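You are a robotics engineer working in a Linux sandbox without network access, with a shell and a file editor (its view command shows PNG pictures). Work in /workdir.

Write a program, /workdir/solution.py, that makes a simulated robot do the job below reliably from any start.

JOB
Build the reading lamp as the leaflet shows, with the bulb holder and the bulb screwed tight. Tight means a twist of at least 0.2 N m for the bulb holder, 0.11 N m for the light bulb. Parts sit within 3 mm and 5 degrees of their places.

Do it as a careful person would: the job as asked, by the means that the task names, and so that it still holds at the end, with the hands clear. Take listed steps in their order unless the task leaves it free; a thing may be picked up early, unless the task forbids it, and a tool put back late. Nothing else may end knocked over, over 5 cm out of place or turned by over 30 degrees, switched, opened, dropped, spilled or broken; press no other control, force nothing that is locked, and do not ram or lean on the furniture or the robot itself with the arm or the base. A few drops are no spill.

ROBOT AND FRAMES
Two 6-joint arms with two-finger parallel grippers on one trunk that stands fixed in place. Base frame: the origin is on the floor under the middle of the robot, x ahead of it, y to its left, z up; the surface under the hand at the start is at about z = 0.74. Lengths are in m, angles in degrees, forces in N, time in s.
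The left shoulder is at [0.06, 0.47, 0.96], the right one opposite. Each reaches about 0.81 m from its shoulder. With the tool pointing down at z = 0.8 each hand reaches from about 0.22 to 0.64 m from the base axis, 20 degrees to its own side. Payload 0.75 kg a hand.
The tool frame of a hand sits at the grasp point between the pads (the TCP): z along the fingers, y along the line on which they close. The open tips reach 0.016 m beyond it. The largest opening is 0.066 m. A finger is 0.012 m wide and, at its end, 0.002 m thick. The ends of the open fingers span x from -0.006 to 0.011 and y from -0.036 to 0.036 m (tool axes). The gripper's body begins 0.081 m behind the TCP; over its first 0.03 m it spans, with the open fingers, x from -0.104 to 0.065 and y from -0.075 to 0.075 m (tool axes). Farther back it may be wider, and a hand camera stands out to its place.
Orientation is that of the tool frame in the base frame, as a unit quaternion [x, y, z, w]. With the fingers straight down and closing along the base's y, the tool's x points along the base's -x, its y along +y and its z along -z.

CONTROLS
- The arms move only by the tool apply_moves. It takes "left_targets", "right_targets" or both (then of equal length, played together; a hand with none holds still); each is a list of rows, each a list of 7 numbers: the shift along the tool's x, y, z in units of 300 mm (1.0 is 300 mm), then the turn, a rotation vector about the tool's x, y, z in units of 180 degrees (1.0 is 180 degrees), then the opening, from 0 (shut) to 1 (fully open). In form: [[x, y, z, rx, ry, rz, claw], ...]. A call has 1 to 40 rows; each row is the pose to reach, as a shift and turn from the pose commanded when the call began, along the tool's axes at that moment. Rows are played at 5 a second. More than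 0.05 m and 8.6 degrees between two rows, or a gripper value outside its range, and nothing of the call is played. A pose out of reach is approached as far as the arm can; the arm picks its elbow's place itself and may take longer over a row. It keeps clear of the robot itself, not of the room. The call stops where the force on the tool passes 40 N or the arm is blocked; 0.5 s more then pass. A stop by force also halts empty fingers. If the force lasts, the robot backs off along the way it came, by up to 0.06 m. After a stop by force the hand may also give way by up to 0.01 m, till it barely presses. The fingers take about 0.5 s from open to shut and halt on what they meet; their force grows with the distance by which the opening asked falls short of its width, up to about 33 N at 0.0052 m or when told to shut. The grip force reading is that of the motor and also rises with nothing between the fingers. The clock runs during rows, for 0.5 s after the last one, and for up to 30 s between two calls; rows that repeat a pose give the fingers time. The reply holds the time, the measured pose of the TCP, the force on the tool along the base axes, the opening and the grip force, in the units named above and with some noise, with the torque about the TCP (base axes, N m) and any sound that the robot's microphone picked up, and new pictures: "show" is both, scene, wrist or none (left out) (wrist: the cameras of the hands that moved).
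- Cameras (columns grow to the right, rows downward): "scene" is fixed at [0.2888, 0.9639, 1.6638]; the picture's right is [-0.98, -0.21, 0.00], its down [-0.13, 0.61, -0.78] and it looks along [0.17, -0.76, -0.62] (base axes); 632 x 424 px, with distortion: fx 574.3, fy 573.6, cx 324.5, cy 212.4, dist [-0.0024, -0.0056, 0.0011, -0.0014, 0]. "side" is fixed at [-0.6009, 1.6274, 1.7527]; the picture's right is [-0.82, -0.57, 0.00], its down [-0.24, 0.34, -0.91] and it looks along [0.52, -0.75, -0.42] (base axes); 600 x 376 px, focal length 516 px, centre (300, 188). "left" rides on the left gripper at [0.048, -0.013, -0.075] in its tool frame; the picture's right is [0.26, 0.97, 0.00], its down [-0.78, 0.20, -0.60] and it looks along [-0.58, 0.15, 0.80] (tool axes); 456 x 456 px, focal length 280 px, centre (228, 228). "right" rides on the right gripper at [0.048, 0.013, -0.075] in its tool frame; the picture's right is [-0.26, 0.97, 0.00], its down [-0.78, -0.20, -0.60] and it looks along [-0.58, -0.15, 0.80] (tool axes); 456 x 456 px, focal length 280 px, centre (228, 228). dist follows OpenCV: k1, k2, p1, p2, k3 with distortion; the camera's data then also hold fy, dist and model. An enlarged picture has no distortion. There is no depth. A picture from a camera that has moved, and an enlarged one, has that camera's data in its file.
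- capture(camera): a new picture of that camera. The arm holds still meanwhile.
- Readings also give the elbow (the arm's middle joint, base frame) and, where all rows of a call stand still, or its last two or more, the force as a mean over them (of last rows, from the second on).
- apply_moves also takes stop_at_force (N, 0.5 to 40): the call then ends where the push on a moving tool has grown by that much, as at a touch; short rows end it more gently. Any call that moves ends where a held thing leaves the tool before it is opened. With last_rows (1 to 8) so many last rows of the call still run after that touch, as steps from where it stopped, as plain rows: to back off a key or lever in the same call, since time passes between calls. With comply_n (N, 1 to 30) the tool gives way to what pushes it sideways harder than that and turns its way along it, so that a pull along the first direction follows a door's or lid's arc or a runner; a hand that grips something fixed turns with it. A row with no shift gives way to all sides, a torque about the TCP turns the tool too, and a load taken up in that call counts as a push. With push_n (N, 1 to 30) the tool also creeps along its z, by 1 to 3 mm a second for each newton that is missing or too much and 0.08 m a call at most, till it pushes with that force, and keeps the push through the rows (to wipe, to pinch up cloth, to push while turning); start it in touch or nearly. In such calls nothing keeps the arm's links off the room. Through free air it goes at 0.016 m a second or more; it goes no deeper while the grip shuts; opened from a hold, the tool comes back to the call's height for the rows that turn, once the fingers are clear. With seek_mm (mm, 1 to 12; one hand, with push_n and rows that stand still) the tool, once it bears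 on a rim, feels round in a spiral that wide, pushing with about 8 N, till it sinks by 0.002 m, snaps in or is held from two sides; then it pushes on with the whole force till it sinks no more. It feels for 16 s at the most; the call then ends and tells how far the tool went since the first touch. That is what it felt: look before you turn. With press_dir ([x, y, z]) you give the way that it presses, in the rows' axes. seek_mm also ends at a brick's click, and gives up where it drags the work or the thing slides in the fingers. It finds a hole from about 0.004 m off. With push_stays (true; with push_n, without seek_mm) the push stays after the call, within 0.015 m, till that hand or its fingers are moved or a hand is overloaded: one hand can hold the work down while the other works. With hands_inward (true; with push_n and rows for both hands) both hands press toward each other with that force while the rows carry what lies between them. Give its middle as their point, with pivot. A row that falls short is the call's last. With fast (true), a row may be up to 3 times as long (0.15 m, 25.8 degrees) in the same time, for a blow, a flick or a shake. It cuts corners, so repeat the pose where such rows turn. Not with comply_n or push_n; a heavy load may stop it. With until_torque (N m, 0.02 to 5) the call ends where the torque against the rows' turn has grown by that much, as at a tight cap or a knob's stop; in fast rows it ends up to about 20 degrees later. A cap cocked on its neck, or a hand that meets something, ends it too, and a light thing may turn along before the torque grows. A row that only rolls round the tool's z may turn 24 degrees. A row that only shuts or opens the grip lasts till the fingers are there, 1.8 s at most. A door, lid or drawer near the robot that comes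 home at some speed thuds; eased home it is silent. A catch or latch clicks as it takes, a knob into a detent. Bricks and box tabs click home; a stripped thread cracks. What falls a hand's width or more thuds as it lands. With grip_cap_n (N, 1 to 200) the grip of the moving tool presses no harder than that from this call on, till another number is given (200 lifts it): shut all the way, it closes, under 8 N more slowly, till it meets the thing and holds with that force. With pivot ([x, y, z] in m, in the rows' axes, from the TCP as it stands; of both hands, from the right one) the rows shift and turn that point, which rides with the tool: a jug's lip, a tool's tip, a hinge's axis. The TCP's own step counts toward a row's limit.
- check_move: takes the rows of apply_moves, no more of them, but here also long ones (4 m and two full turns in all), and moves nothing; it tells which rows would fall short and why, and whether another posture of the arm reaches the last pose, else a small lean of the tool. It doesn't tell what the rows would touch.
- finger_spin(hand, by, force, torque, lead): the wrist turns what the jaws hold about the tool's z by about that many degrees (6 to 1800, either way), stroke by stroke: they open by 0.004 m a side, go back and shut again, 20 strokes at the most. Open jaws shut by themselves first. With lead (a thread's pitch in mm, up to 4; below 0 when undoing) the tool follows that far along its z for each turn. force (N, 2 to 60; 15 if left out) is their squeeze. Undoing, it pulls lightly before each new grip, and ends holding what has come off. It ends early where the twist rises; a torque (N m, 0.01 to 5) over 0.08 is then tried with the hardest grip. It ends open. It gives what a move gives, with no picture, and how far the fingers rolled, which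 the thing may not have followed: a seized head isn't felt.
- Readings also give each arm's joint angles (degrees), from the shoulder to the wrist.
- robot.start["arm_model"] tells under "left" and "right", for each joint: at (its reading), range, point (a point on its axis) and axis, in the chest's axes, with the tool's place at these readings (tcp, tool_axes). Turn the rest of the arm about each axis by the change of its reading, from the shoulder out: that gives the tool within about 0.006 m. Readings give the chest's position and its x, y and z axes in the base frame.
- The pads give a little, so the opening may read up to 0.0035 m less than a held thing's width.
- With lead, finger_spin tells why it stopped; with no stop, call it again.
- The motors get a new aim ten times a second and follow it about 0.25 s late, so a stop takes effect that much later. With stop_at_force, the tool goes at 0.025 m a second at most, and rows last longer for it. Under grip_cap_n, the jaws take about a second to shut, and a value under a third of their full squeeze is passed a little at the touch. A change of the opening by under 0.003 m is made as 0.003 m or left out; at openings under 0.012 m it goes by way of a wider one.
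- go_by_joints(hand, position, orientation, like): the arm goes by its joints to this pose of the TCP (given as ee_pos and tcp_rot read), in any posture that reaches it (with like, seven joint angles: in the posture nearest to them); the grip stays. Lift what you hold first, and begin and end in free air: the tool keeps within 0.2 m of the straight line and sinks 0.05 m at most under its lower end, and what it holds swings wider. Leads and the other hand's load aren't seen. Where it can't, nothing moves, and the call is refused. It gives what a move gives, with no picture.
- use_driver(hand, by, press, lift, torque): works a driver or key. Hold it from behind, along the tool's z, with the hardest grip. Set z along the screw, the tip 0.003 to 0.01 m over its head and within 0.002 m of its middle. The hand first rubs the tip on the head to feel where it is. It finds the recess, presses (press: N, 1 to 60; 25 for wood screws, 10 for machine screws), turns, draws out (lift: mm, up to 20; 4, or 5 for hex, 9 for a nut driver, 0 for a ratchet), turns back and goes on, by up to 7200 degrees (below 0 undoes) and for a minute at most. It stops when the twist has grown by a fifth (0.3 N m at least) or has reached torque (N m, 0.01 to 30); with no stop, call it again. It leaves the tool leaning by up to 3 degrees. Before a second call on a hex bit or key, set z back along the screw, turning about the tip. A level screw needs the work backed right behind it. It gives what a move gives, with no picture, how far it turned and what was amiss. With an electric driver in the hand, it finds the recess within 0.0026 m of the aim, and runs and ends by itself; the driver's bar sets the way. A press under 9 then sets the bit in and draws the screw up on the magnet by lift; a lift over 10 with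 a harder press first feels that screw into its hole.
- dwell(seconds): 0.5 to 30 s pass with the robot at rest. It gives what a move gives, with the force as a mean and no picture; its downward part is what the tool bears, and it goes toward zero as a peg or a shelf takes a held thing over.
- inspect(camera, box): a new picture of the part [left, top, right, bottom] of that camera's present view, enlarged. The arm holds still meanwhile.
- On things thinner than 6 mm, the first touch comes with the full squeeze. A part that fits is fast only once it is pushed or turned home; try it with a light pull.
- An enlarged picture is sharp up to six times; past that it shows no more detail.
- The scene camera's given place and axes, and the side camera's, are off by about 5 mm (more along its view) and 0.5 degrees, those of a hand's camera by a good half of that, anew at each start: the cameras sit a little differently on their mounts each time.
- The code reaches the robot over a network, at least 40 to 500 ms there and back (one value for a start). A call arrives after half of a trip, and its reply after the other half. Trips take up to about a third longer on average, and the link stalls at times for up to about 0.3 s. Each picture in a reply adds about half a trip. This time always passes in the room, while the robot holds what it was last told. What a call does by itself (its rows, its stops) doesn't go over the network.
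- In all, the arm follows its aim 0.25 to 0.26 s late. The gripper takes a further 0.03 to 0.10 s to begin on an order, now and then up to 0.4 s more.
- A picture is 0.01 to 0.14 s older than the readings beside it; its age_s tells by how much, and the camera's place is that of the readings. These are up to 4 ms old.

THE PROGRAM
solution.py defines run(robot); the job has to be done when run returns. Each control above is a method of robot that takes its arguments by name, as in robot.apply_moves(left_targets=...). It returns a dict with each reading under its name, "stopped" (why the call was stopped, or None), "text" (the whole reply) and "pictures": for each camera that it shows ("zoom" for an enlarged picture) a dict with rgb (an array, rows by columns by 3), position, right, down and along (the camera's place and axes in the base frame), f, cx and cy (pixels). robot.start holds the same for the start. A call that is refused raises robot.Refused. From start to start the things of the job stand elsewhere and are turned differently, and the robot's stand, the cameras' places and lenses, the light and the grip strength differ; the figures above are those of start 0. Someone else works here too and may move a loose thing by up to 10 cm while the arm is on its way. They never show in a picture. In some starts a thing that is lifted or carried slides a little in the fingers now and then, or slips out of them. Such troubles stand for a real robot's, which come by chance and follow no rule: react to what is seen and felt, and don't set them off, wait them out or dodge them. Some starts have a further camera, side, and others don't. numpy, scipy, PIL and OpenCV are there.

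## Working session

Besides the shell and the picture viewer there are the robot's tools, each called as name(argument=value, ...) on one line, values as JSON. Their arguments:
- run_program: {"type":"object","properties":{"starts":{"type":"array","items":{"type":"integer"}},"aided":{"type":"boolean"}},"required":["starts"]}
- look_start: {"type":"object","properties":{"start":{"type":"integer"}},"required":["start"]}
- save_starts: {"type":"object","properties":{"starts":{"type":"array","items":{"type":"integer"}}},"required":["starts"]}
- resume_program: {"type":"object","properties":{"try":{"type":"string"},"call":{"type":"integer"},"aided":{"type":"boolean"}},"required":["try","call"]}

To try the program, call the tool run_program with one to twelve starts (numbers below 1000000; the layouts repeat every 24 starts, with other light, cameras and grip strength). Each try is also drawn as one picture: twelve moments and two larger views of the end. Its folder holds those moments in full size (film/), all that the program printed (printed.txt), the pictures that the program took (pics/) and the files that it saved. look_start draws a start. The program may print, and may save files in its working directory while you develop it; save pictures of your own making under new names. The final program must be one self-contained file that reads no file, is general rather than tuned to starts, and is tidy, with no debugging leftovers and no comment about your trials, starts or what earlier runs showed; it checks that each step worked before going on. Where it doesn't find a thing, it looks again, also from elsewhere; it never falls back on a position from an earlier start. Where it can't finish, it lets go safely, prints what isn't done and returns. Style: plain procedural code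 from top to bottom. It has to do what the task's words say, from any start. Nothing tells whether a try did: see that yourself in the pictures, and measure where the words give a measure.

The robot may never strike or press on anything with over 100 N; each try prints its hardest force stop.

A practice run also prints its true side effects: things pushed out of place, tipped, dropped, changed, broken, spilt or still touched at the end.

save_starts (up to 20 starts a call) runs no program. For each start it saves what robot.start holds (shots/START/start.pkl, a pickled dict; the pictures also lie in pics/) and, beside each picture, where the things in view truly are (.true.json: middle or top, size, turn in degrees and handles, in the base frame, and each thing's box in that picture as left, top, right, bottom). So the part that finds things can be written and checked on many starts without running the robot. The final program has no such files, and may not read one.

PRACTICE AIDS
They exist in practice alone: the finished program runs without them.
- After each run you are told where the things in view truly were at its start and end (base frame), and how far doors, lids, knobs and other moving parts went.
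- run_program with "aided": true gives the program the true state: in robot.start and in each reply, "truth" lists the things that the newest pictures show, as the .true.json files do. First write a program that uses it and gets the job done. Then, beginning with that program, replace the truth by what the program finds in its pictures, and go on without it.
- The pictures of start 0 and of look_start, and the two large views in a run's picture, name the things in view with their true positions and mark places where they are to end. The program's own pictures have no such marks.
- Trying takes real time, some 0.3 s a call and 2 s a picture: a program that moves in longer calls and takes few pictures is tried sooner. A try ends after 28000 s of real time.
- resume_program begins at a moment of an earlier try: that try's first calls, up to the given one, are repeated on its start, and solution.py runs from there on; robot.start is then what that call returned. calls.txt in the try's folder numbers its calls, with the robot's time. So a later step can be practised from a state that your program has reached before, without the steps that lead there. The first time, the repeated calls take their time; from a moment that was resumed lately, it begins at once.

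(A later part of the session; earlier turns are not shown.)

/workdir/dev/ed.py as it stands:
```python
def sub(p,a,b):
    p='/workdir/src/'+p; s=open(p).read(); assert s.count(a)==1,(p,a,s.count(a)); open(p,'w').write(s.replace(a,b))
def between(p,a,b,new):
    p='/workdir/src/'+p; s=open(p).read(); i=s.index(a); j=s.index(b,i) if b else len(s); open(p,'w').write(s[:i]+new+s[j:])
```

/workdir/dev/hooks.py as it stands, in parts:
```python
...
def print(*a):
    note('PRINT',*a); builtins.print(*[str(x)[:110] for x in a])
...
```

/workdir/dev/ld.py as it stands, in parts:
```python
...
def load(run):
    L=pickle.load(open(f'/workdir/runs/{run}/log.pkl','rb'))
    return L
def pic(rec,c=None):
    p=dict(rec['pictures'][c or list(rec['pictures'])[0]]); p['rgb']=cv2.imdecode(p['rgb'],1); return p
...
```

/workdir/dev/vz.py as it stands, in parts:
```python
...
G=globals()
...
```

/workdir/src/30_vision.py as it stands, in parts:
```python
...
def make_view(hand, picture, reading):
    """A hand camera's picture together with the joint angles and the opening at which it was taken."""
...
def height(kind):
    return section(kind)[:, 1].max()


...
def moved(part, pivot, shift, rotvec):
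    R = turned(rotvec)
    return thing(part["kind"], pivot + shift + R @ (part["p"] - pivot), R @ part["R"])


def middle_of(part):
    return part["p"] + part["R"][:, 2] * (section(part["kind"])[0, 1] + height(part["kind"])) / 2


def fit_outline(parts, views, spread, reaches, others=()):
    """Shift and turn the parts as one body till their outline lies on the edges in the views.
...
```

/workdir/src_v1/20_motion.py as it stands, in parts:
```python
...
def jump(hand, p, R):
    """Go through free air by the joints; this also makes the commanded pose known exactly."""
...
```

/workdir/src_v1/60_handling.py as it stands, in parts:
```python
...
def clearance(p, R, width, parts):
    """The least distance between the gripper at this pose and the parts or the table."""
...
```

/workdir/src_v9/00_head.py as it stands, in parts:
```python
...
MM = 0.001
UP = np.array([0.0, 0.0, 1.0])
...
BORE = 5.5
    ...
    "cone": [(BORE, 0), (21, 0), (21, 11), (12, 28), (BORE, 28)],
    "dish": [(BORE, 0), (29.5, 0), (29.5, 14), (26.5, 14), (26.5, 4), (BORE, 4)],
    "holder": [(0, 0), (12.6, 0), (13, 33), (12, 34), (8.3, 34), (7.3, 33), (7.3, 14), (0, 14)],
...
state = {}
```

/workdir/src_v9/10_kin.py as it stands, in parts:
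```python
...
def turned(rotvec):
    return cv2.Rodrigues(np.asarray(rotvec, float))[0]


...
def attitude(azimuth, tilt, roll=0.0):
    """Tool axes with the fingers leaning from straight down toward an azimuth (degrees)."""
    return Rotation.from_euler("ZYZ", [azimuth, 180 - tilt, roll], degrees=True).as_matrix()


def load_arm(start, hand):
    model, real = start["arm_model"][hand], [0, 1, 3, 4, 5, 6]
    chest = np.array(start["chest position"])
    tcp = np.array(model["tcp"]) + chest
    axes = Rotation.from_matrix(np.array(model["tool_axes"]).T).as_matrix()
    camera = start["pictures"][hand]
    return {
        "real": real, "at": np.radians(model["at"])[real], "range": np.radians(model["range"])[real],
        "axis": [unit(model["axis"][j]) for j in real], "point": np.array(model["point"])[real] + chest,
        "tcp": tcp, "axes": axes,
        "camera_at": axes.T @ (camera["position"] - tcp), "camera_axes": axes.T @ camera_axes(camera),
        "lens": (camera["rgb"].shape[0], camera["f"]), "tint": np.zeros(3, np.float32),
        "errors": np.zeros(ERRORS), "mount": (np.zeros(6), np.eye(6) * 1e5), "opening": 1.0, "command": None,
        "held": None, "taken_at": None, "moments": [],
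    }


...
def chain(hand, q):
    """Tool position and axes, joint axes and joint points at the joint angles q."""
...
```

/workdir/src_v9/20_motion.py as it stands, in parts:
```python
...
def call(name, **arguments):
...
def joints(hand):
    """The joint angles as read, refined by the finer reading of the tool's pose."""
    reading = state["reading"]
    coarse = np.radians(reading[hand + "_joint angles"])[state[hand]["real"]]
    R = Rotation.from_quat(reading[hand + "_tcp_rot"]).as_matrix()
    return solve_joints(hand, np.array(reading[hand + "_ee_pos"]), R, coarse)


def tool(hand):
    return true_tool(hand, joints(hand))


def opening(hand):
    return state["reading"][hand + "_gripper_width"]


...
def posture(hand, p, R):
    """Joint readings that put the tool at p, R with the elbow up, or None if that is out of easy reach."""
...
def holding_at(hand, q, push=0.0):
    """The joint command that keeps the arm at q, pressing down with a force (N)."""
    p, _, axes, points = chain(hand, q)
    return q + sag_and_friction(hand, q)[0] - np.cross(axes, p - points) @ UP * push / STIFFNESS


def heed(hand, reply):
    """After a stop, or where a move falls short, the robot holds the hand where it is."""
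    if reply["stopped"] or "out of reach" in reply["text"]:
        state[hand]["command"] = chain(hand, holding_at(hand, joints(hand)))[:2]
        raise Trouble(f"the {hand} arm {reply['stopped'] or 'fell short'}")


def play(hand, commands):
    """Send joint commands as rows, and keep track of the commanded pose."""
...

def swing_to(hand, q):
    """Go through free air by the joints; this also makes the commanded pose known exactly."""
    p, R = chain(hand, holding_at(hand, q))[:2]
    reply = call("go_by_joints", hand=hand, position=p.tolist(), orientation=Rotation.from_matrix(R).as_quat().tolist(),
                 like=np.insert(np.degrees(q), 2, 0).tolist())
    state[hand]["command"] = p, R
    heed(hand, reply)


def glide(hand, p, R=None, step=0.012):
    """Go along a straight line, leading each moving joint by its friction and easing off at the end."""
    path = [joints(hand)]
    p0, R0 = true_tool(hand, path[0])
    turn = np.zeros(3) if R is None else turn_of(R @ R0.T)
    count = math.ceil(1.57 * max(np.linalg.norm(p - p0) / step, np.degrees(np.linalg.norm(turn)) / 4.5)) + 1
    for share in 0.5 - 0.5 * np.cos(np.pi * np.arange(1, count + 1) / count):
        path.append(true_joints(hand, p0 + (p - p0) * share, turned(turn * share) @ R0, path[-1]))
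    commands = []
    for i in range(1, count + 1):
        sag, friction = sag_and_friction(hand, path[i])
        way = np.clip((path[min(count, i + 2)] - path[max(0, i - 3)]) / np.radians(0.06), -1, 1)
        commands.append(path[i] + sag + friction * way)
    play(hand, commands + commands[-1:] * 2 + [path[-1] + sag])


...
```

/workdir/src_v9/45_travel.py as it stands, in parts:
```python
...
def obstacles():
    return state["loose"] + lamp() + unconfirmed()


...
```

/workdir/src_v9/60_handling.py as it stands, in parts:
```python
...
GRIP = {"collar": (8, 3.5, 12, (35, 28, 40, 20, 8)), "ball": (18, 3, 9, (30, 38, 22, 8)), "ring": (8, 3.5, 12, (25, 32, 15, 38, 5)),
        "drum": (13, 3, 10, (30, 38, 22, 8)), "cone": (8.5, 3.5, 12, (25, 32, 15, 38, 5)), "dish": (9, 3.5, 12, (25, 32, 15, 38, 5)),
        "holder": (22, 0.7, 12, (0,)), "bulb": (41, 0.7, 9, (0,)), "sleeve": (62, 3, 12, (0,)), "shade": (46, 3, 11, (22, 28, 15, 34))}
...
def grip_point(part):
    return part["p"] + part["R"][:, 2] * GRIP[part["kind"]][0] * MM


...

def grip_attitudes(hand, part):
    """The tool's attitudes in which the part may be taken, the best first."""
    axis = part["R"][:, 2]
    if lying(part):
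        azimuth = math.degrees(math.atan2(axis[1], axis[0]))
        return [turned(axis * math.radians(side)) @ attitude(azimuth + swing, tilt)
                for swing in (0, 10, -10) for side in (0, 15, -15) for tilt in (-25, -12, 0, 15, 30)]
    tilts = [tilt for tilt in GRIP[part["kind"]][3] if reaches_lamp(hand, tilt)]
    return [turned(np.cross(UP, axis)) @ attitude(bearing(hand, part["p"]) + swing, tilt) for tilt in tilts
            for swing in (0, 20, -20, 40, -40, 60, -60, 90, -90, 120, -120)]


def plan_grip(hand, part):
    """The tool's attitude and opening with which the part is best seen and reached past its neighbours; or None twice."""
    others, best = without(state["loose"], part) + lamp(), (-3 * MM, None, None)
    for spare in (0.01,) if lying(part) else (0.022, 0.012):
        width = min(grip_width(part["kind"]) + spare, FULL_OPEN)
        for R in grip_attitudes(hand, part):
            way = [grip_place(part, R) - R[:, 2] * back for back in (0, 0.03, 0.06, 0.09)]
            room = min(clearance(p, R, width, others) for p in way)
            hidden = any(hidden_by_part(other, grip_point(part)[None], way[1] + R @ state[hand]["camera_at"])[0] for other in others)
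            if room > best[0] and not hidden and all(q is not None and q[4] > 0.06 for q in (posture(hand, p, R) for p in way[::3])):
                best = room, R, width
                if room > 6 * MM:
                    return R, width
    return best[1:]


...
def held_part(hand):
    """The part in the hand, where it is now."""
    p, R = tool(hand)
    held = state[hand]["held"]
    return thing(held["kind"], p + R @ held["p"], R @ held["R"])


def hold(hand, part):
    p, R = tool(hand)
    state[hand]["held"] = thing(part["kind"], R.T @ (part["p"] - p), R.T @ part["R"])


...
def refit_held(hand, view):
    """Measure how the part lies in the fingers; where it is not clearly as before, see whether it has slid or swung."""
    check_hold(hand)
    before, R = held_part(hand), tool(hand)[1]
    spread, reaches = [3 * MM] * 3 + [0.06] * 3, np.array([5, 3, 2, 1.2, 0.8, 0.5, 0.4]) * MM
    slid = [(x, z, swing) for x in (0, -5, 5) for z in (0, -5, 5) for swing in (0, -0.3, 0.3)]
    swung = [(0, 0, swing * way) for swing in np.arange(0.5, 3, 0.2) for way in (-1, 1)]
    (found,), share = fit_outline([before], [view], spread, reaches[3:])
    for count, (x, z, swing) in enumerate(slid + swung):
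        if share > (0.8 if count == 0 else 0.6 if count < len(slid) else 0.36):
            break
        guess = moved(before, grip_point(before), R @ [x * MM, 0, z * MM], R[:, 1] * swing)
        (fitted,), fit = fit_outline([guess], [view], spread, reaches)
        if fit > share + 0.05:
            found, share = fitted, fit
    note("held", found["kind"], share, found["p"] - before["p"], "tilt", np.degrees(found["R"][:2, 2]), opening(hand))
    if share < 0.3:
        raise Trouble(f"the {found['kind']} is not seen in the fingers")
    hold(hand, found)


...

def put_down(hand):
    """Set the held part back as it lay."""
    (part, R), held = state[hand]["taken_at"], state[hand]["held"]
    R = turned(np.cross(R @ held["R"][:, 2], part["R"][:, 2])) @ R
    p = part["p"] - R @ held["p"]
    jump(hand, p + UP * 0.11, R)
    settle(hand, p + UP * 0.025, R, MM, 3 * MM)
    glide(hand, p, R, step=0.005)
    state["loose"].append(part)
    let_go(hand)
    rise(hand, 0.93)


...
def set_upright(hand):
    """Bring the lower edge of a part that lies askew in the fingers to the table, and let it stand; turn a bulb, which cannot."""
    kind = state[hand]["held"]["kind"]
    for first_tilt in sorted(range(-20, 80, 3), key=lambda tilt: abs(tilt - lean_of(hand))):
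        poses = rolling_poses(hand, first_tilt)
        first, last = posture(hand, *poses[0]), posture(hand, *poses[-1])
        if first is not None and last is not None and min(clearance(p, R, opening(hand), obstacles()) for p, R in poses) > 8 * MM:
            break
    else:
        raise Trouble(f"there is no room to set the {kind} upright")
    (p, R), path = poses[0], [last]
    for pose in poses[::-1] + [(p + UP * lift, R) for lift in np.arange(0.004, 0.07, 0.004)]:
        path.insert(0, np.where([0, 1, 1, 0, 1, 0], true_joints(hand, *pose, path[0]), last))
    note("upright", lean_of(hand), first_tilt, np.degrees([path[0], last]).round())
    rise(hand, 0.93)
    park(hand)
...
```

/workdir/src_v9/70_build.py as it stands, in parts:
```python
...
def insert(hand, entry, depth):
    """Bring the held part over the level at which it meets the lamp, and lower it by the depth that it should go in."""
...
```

resume_program(try="052_start208", call=143, aided=true)

```text
start 208: the program ran to its end; ended at 349 s after 18 calls; force stops 0; side effects: lamp ball is still touched; picture: runs/053_start208/film.png
truly, at the start (base frame, m): lamp foot middle [0.555, -0.066, 0.823], turned -68.0 degrees; brass collar middle [0.558, 0.197, 0.752], turned 7.0 degrees; cherry ball middle [0.647, 0.298, 0.764], turned 7.0 degrees; brass ring middle [0.459, 0.185, 0.751], turned 7.0 degrees; marble drum middle [0.657, 0.209, 0.758], turned 7.0 degrees; brass ring middle [0.548, 0.286, 0.751], turned 7.0 degrees; cherry cone middle [0.448, 0.275, 0.76], turned 7.0 degrees; brass dish middle [0.449, -0.296, 0.753], turned 5.0 degrees; opal sleeve middle [0.529, -0.289, 0.794], turned 5.0 degrees; lamp shade middle [0.646, -0.33, 0.775], turned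 5.0 degrees; bulb holder middle [0.532, -0.389, 0.763], turned 5.0 degrees; light bulb middle [0.467, -0.395, 0.779], turned 5.0 degrees; grey bead tray middle [0.553, 0.242, 0.747], turned -83.0 degrees; grey shade tray middle [0.568, -0.336, 0.752], turned -85.0 degrees
truly, at the end (base frame, m): lamp foot middle [0.293, -0.09, 0.823], turned -44.0 degrees; brass collar middle [0.293, -0.09, 0.776], turned -32.0 degrees; cherry ball middle [0.298, 0.38, 1.069], turned -4.0 degrees; brass ring middle [0.459, 0.185, 0.751], turned 7.0 degrees; marble drum middle [0.657, 0.209, 0.759], turned 7.0 degrees; brass ring middle [0.548, 0.286, 0.751], turned 7.0 degrees; cherry cone middle [0.448, 0.275, 0.76], turned 7.0 degrees; brass dish middle [0.449, -0.296, 0.753], turned 5.0 degrees; opal sleeve middle [0.529, -0.289, 0.794], turned 5.0 degrees; lamp shade middle [0.646, -0.33, 0.775], turned 5.0 degrees; bulb holder middle [0.532, -0.389, 0.763], turned 5.0 degrees; light bulb middle [0.467, -0.395, 0.779], turned 5.0 degrees; divider middle [0.385, 0.543, 0.784], turned -90.0 degrees; brass finial middle [0.275, 0.53, 0.754], turned 0.0 degrees; divider middle [0.385, 0.591, 0.784], turned -90.0 degrees; brass finial middle [0.275, 0.58, 0.754], turned 0.0 degrees
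(17, 0, 47, [15.0, 32.0, 92.0, 3.0, 10.0, -1.0]) ok [15. 30. 92.  4. 11. -2.]
(21, 0, 51, [15.0, 31.0, 95.0, 1.0, 3.0, 1.0]) ok [15. 30. 96.  3.  4. -1.]
(21, 3, 51, [14.0, 31.0, 95.0, 61.0, 6.0, -60.0]) the robot refused a move (it found no way there; nothing moved)
(24, 3, 54, [14.0, 31.0, 97.0, -54.0, -4.0, 55.0]) the robot refused a move (it found no way there; nothing moved)
(27, 3, 57, [14.0, 31.0, 100.0, -25.0, -8.0, 26.0]) the robot refused a move (it found no way there; nothing moved)
(30, 0, 60, [15.0, 32.0, 102.0, 3.0, -12.0, -1.0]) ok [ 15.  30. 102.   4. -12.  -2.]
(35, 3, 65, [14.0, 33.0, 104.0, -9.0, -21.0, 9.0]) the robot refused a move (it found no way there; nothing moved)
(21, -6, 51, [18.0, 32.0, 95.0, -69.0, 10.0, 72.0]) the robot refused a move (it found no way there; nothing moved)
(27, -6, 57, [18.0, 32.0, 99.0, 52.0, -11.0, -47.0]) the robot refused a move (it found no way there; nothing moved)
```

```bash
cd /workdir; cat > /tmp/e5.py <<'P'
import sys; sys.path.insert(0,'/workdir/dev')
from ed import *
sub('00_head.py','"dish": [(BORE, 0), (29.5, 0), (29.5, 14), (26.5, 14), (26.5, 4), (BORE, 4)],','"dish": [(BORE, 0), (28, 0), (29.5, 1.5), (29.5, 14), (27, 14), (27, 4), (BORE, 4)],')
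between('20_motion.py','def swing_to(hand, q):','def glide(','''def swing_to(hand, q):
    """Go through free air by the joints; where the robot will not do that by itself, take the same way by rows."""
    p, R = chain(hand, holding_at(hand, q))[:2]
    try:
        reply = call("go_by_joints", hand=hand, position=p.tolist(), orientation=Rotation.from_matrix(R).as_quat().tolist(),
                     like=np.insert(np.degrees(q), 2, 0).tolist())
    except Trouble:
        way = np.linspace(joints(hand), q, math.ceil(np.degrees(np.abs(q - joints(hand)).max()) / 2) + 1)
        play(hand, [holding_at(hand, between) for between in way])
    else:
        state[hand]["command"] = p, R
        heed(hand, reply)


''')
sub('10_kin.py','''"opening": 1.0, "command": None,
        "held": None,''','''"opening": 1.0,
        "command": (np.array(start[hand + "_ee_pos"]), Rotation.from_quat(start[hand + "_tcp_rot"]).as_matrix()),
        "held": None,''')
sub('60_handling.py','''def grip_attitudes(hand, part):''','''def within_reach(hand, places, R):
    """Whether the tool reaches all these places with the wrist bent downward."""
    return all(q is not None and q[4] > 0.06 for q in (posture(hand, p, R) for p in places))


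def grip_attitudes(hand, part):''')
sub('60_handling.py','''and not hidden and all(q is not None and q[4] > 0.06 for q in (posture(hand, p, R) for p in way[::3])):''','''and not hidden and within_reach(hand, way[::3], R):''')
between('60_handling.py','def put_down(hand):','    jump(hand, p + UP * 0.11, R)','''def put_down(hand):
    """Set the held part back as it lay, or, if the arm cannot turn it so, with the hand as it took it."""
    (part, as_taken), held = state[hand]["taken_at"], state[hand]["held"]
    for R in (turned(np.cross(as_taken @ held["R"][:, 2], part["R"][:, 2])) @ as_taken, as_taken):
        p = middle_of(part) - R @ middle_of(held)
        if within_reach(hand, [p, p + UP * 0.11], R):
            break
''')
sub('60_handling.py','''        if first is not None and last is not None and min(clearance(p, R, opening(hand), obstacles()) for p, R in poses) > 8 * MM:
''','''        if first is not None and last is not None and all(clearance(p + UP * 0.01, R, opening(hand), obstacles()) > 0.008 for p, R in poses):
''')
sub('60_handling.py','''    slid = [(x, z, swing) for x in (0, -5, 5) for z in (0, -5, 5) for swing in (0, -0.3, 0.3)]
''','''    slid = [(x, z, swing) for swing in (0, -0.3, 0.3) for x in (0, -5, 5) for z in (0, -5, 5)]
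    slid[9:9] = [(0, z, 0) for z in range(10, 40, 4)]
''')
P
python3 /tmp/e5.py; sed -n '/^def refit_held/,/^def lift_and_look/p' src/60_handling.py
```

```text
def refit_held(hand, view):
    """Measure how the part lies in the fingers; where it is not clearly as before, see whether it has slid or swung."""
    check_hold(hand)
    before, R = held_part(hand), tool(hand)[1]
    spread, reaches = [3 * MM] * 3 + [0.06] * 3, np.array([5, 3, 2, 1.2, 0.8, 0.5, 0.4]) * MM
    slid = [(x, z, swing) for swing in (0, -0.3, 0.3) for x in (0, -5, 5) for z in (0, -5, 5)]
    slid[9:9] = [(0, z, 0) for z in range(10, 40, 4)]
    swung = [(0, 0, swing * way) for swing in np.arange(0.5, 3, 0.2) for way in (-1, 1)]
    (found,), share = fit_outline([before], [view], spread, reaches[3:])
    for count, (x, z, swing) in enumerate(slid + swung):
        if share > (0.8 if count == 0 else 0.6 if count < len(slid) else 0.36):
            break
        guess = moved(before, grip_point(before), R @ [x * MM, 0, z * MM], R[:, 1] * swing)
        (fitted,), fit = fit_outline([guess], [view], spread, reaches)
        if fit > share + 0.05:
            found, share = fitted, fit
    note("held", found["kind"], share, found["p"] - before["p"], "tilt", np.degrees(found["R"][:2, 2]), opening(hand))
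    if share < 0.3:
        raise Trouble(f"the {found['kind']} is not seen in the fingers")
    hold(hand, found)


def lift_and_look(hand):
```

```bash
cd /workdir; cat > /tmp/e6.py <<'P'
import sys; sys.path.insert(0,'/workdir/dev')
from ed import *
between('60_handling.py','    slid = [(x, z, swing) for swing','    swung = [','''    slid = [(x, z, 0) for x in (0, -5, 5) for z in (0, -5, 5)] + [(0, z, 0) for z in range(10, 40, 4)]
    slid += [(x, z, swing) for x, z, _ in slid[:9] for swing in (-0.3, 0.3)]
''')
sub('60_handling.py','else 0.36):','else 0.5):')
P
python3 /tmp/e6.py; cd dev; (for k in collar ball ring drum cone dish; do python3 t68.py $k; done > o1.txt 2>&1) & (for k in holder bulb sleeve shade; do python3 t68.py $k; done > o2.txt 2>&1); wait; cat o1.txt o2.txt
cat > t72.py <<'P'
# wrong priors: does refit_held find the true pose after a slide or swing?
from vz import *
import copy,sys,time
rng=np.random.default_rng(1); N=[]
G['note']=lambda *a:N.append(a)
for kind in sys.argv[1:]:
    D=pickle.load(open(f'/tmp/held_{kind}.pkl','rb')); res={}; T=0
    for run,h,arm,seq in D[1::7]:
        state['solids']={}; state[h]=copy.deepcopy(arm)
        for r in seq[:2]:
            state['reading']=r; v=make_view(h,pic(r),r); refit_held(h,v); true=held_part(h); R=tool(h)[1]; keep=state[h]['held']
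            top=height(kind)/MM-GRIP[kind][0]
            for name,dz,sw in (('slide',rng.uniform(.3,1)*min(top+3,34),0),('small',rng.uniform(0,4),rng.uniform(-.4,.4)),('big',0,rng.choice([-1,1])*rng.uniform(.4,1.3))):
                w=moved(true,grip_point(true),true['R'][:,2]*dz*MM,R[:,1]*sw); hold(h,w); t=time.time()
                try: refit_held(h,v); f=held_part(h); ok='ok' if np.linalg.norm(middle_of(f)-middle_of(true))<1.5*MM and f['R'][:,2]@true['R'][:,2]>np.cos(.06) else 'WRONG %.2f'%N[-1][2]
                except Trouble: ok='unseen'
                T=max(T,time.time()-t); res.setdefault(name,[]).append(ok)
            state[h]['held']=keep
    print(kind,round(T,1),{k:(v.count('ok'),[x for x in v if x!='ok']) for k,v in res.items()},flush=True)
P
python3 t72.py collar ball ring drum cone > o1.txt 2>&1 & python3 t72.py dish holder bulb sleeve shade > o2.txt 2>&1; wait; cat o1.txt o2.txt
```

```text
044_start114 916 0 [ 0.81 10.87 10.   11.03]
collar 218 share [0.6  0.71 0.78] tilt err [0.4 0.9 1.5 2.5] jump [ 0.3  0.7  1.8 11. ]
ball 221 share [0.6  0.73 0.83] tilt err [0.4 1.  1.8 2.9] jump [0.4 1.  5.  6.3]
ring 391 share [0.83 0.86 0.91] tilt err [0.3 0.7 1.  1.2] jump [0.2 0.5 1.  2.5]
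drum 199 share [0.57 0.63 0.72] tilt err [0.3 0.6 1.3 1.5] jump [0.2 0.5 1.5 2.1]
cone 194 share [0.71 0.74 0.8 ] tilt err [0.6 0.8 1.1 1.2] jump [0.2 0.8 0.9 1.6]
044_start106 329 0 [  0.92   0.17   0.   179.81]
dish 185 share [0.66 0.7  0.75] tilt err [0.3 0.6 0.7 0.8] jump [  0.1   0.4   1.8 179.8]
044_start100 135 0 [ 0.71 87.36 89.   11.14]
048_start141 426 4 [0.73 8.81 9.   8.67]
holder 191 share [0.53 0.61 0.69] tilt err [0.4 0.8 2.1 2.9] jump [ 0.5  1.4  4.9 11.1]
044_start100 642 1 [ 0.78 51.73 52.   17.28]
044_start109 403 1 [ 0.8   7.56  8.   66.68]
049_start143 701 1 [ 0.79  9.56 10.   42.27]
049_start148 701 1 [ 0.51 14.66 10.   33.6 ]
049_start148 705 2 [0.71 2.28 3.   8.31]
bulb 192 share [0.51 0.69 0.77] tilt err [0.6 1.9 2.5 4.7] jump [ 0.4  2.  34.4 66.7]
sleeve 158 share [0.55 0.62 0.69] tilt err [0.3 0.6 0.7 0.8] jump [0.1 0.4 1.1 1.2]
shade 120 share [0.69 0.73 0.81] tilt err [0.4 0.7 0.9 1. ] jump [0.3 0.7 1.5 1.7]
collar 0.8 {'slide': (16, ['WRONG 0.61']), 'small': (17, []), 'big': (13, ['WRONG 0.55', 'WRONG 0.54', 'WRONG 0.51', 'WRONG 0.53'])}
ball 1.3 {'slide': (13, ['WRONG 0.44', 'WRONG 0.52', 'WRONG 0.38', 'WRONG 0.41']), 'small': (9, ['WRONG 0.65', 'WRONG 0.63', 'WRONG 0.76', 'WRONG 0.81', 'WRONG 0.66', 'WRONG 0.69', 'WRONG 0.67', 'WRONG 0.66']), 'big': (0, ['WRONG 0.63', 'WRONG 0.65', 'WRONG 0.60', 'WRONG 0.73', 'WRONG 0.65', 'WRONG 0.71', 'WRONG 0.69', 'WRONG 0.72', 'WRONG 0.65', 'WRONG 0.66', 'WRONG 0.59', 'WRONG 0.63', 'WRONG 0.63', 'WRONG 0.78', 'WRONG 0.68', 'WRONG 0.58', 'WRONG 0.70'])}
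ring 1.3 {'slide': (30, []), 'small': (30, []), 'big': (30, [])}
drum 1.4 {'slide': (15, ['WRONG 0.64', 'WRONG 0.48']), 'small': (17, []), 'big': (15, ['WRONG 0.51', 'WRONG 0.51'])}
cone 1.1 {'slide': (13, ['WRONG 0.42', 'WRONG 0.45']), 'small': (15, []), 'big': (15, [])}
dish 1.2 {'slide': (15, []), 'small': (15, []), 'big': (15, [])}
holder 1.6 {'slide': (12, ['WRONG 0.50']), 'small': (12, ['WRONG 0.57']), 'big': (12, ['WRONG 0.62'])}
bulb 1.0 {'slide': (13, ['WRONG 0.64']), 'small': (9, ['WRONG 0.63', 'WRONG 0.66', 'WRONG 0.76', 'WRONG 0.61', 'WRONG 0.72']), 'big': (5, ['WRONG 0.51', 'WRONG 0.63', 'WRONG 0.65', 'WRONG 0.82', 'WRONG 0.52', 'WRONG 0.68', 'WRONG 0.55', 'WRONG 0.60', 'WRONG 0.58'])}
sleeve 1.9 {'slide': (11, ['WRONG 0.51']), 'small': (12, []), 'big': (12, [])}
shade 0.9 {'slide': (12, []), 'small': (12, []), 'big': (11, ['WRONG 0.51'])}
```

```bash
cd /workdir; cat > /tmp/e7.py <<'P'
import sys; sys.path.insert(0,'/workdir/dev')
from ed import *
between('60_handling.py','    slid = [(x, z, 0) for x','        guess = moved(before','''    slid = [(x, z, 0) for x in (0, -5, 5) for z in (0, -5, 5)] + [(x, z, 0) for z in range(10, 40, 4) for x in (0, 0.5 * z)]
    swung = [(0, z, swing * way) for swing in np.arange(0.15, 3, 0.15) for way in (-1, 1) for z in (0, 5)[:1 + (swing < 0.5)]]
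    (found,), share = fit_outline([before], [view], spread, reaches[3:])
    for x, z, swing in slid + swung:
        if share > 0.85:
            break
''')
P
python3 /tmp/e7.py; cd dev; python3 - <<'P'
from vz import *
# direction of gravity in the tool's axes at a tilt of 30
print(attitude(0,30).T@-UP)
P
python3 t72.py collar ball ring drum cone > o1.txt 2>&1 & python3 t72.py dish holder bulb sleeve shade > o2.txt 2>&1; wait; cat o1.txt o2.txt
```

```text
[0.5   0.    0.866]
collar 1.6 {'slide': (17, []), 'small': (17, []), 'big': (17, [])}
ball 1.7 {'slide': (17, []), 'small': (15, ['WRONG 0.76', 'WRONG 0.81']), 'big': (14, ['WRONG 0.81', 'WRONG 0.80', 'WRONG 0.81'])}
ring 1.4 {'slide': (30, []), 'small': (30, []), 'big': (30, [])}
drum 2.2 {'slide': (16, ['WRONG 0.64']), 'small': (17, []), 'big': (17, [])}
cone 1.6 {'slide': (15, []), 'small': (15, []), 'big': (15, [])}
dish 2.4 {'slide': (15, []), 'small': (14, ['WRONG 0.92']), 'big': (14, ['WRONG 0.92'])}
holder 2.5 {'slide': (11, ['WRONG 0.70', 'WRONG 0.66']), 'small': (9, ['WRONG 0.74', 'WRONG 0.71', 'WRONG 0.74', 'WRONG 0.77']), 'big': (11, ['WRONG 0.76', 'WRONG 0.72'])}
bulb 1.9 {'slide': (14, []), 'small': (12, ['WRONG 0.76', 'WRONG 0.80']), 'big': (13, ['WRONG 0.82'])}
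sleeve 2.2 {'slide': (11, ['WRONG 0.51']), 'small': (12, []), 'big': (12, [])}
shade 1.4 {'slide': (12, []), 'small': (12, []), 'big': (12, [])}
```

```bash
cd /workdir; ls; ls src dev | head -150
```

```text
__pycache__
dev
final_v7.py
final_v9.py
pics
runs
shots
solution.py
src
src_v1
src_v2
src_v3
src_v4
src_v5
src_v6
src_v7
src_v8
src_v9
start0
dev:
a.png
an2.py
an3.py
an4.py
an5.py
an6.py
b.png
c.png
e1.py
e10.py
e11.py
e12.py
e13.py
e14.py
e15.py
e16.py
e17.py
e18.py
e19.py
e2.py
e20.py
e21.py
e22.py
e23.py
e24.py
e25.py
e26.py
e27.py
e28.py
e29.py
e3.py
e30.py
e31.py
e32.py
e33.py
e34.py
e35.py
e36.py
e37.py
e38.py
e4.py
e5.py
e6.py
e7.py
e8.py
e9.py
ed.py
final.py
hooks.py
job.py
kin.py
ld.py
lib0.py
mk.sh
mot.py
o1.txt
o2.txt
ov.py
ov2.py
sh.py
sheet0.png
sheet1.png
t1.py
t10.py
t11.py
t12.py
t13.py
t14.py
t15.py
t16.py
t17.py
t18.py
t19.py
t2.py
t3.py
t30.py
t31.py
t32.py
t33.py
t34.py
t35.py
t36.py
t37.py
t38.py
t39.py
t4.py
t40.py
t41.py
t42.py
t43.py
t44.py
t45.py
t46.py
t47.py
t48.py
t49.py
t5.py
t50.py
t51.py
t52.py
t53.py
t54.py
t55.py
t56.py
t57.py
t58.py
t59.py
t6.py
t60.py
t61.py
t62.py
t63.py
t64.py
t65.py
t66.py
t67.py
t68.py
t69.py
t7.py
t70.py
t71.py
t72.py
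t8.py
t9.py
tab.py
vz.py

src:
00_head.py
10_kin.py
20_motion.py
30_vision.py
35_search.py
40_calib.py
45_travel.py
50_survey.py
60_handling.py
70_build.py
90_run.py
```

```bash
cd /workdir; wc -l src/*.py; diff -r src_v9 src
```

```text
   68 src/00_head.py
   87 src/10_kin.py
  153 src/20_motion.py
  223 src/30_vision.py
  179 src/35_search.py
   95 src/40_calib.py
  110 src/45_travel.py
  187 src/50_survey.py
  239 src/60_handling.py
  269 src/70_build.py
  158 src/90_run.py
 1768 total
diff -r src_v9/00_head.py src/00_head.py
38c38
<     "dish": [(BORE, 0), (29.5, 0), (29.5, 14), (26.5, 14), (26.5, 4), (BORE, 4)],
---
>     "dish": [(BORE, 0), (28, 0), (29.5, 1.5), (29.5, 14), (27, 14), (27, 4), (BORE, 4)],
diff -r src_v9/10_kin.py src/10_kin.py
34c34,35
<         "errors": np.zeros(ERRORS), "mount": (np.zeros(6), np.eye(6) * 1e5), "opening": 1.0, "command": None,
---
>         "errors": np.zeros(ERRORS), "mount": (np.zeros(6), np.eye(6) * 1e5), "opening": 1.0,
>         "command": (np.array(start[hand + "_ee_pos"]), Rotation.from_quat(start[hand + "_tcp_rot"]).as_matrix()),
diff -r src_v9/20_motion.py src/20_motion.py
100c100
<     """Go through free air by the joints; this also makes the commanded pose known exactly."""
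---
>     """Go through free air by the joints; where the robot will not do that by itself, take the same way by rows."""
102,105c102,110
<     reply = call("go_by_joints", hand=hand, position=p.tolist(), orientation=Rotation.from_matrix(R).as_quat().tolist(),
<                  like=np.insert(np.degrees(q), 2, 0).tolist())
<     state[hand]["command"] = p, R
<     heed(hand, reply)
---
>     try:
>         reply = call("go_by_joints", hand=hand, position=p.tolist(), orientation=Rotation.from_matrix(R).as_quat().tolist(),
>                      like=np.insert(np.degrees(q), 2, 0).tolist())
>     except Trouble:
>         way = np.linspace(joints(hand), q, math.ceil(np.degrees(np.abs(q - joints(hand)).max()) / 2) + 1)
>         play(hand, [holding_at(hand, between) for between in way])
>     else:
>         state[hand]["command"] = p, R
>         heed(hand, reply)
diff -r src_v9/30_vision.py src/30_vision.py
74c74
<             seen = ((faces[0] != faces[1]) & convex) | (faces[0] & faces[1] & (before @ after < 0.75))
---
>             seen = ((faces[0] != faces[1]) & convex) | (faces[0] & faces[1] & (before @ after < 0.72))
diff -r src_v9/60_handling.py src/60_handling.py
32a33,37
> def within_reach(hand, places, R):
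>     """Whether the tool reaches all these places with the wrist bent downward."""
>     return all(q is not None and q[4] > 0.06 for q in (posture(hand, p, R) for p in places))
> 
> 
54c59
<             if room > best[0] and not hidden and all(q is not None and q[4] > 0.06 for q in (posture(hand, p, R) for p in way[::3])):
---
>             if room > best[0] and not hidden and within_reach(hand, way[::3], R):
110,111c115,116
<     slid = [(x, z, swing) for x in (0, -5, 5) for z in (0, -5, 5) for swing in (0, -0.3, 0.3)]
<     swung = [(0, 0, swing * way) for swing in np.arange(0.5, 3, 0.2) for way in (-1, 1)]
---
>     slid = [(x, z, 0) for x in (0, -5, 5) for z in (0, -5, 5)] + [(x, z, 0) for z in range(10, 40, 4) for x in (0, 0.5 * z)]
>     swung = [(0, z, swing * way) for swing in np.arange(0.15, 3, 0.15) for way in (-1, 1) for z in (0, 5)[:1 + (swing < 0.5)]]
113,114c118,119
<     for count, (x, z, swing) in enumerate(slid + swung):
<         if share > (0.8 if count == 0 else 0.6 if count < len(slid) else 0.36):
---
>     for x, z, swing in slid + swung:
>         if share > 0.85:
163,166c168,173
<     """Set the held part back as it lay."""
<     (part, R), held = state[hand]["taken_at"], state[hand]["held"]
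<     R = turned(np.cross(R @ held["R"][:, 2], part["R"][:, 2])) @ R
<     p = part["p"] - R @ held["p"]
---
>     """Set the held part back as it lay, or, if the arm cannot turn it so, with the hand as it took it."""
>     (part, as_taken), held = state[hand]["taken_at"], state[hand]["held"]
>     for R in (turned(np.cross(as_taken @ held["R"][:, 2], part["R"][:, 2])) @ as_taken, as_taken):
>         p = middle_of(part) - R @ middle_of(held)
>         if within_reach(hand, [p, p + UP * 0.11], R):
>             break
209c216
<         if first is not None and last is not None and min(clearance(p, R, opening(hand), obstacles()) for p, R in poses) > 8 * MM:
---
>         if first is not None and last is not None and all(clearance(p + UP * 0.01, R, opening(hand), obstacles()) > 0.008 for p, R in poses):
```

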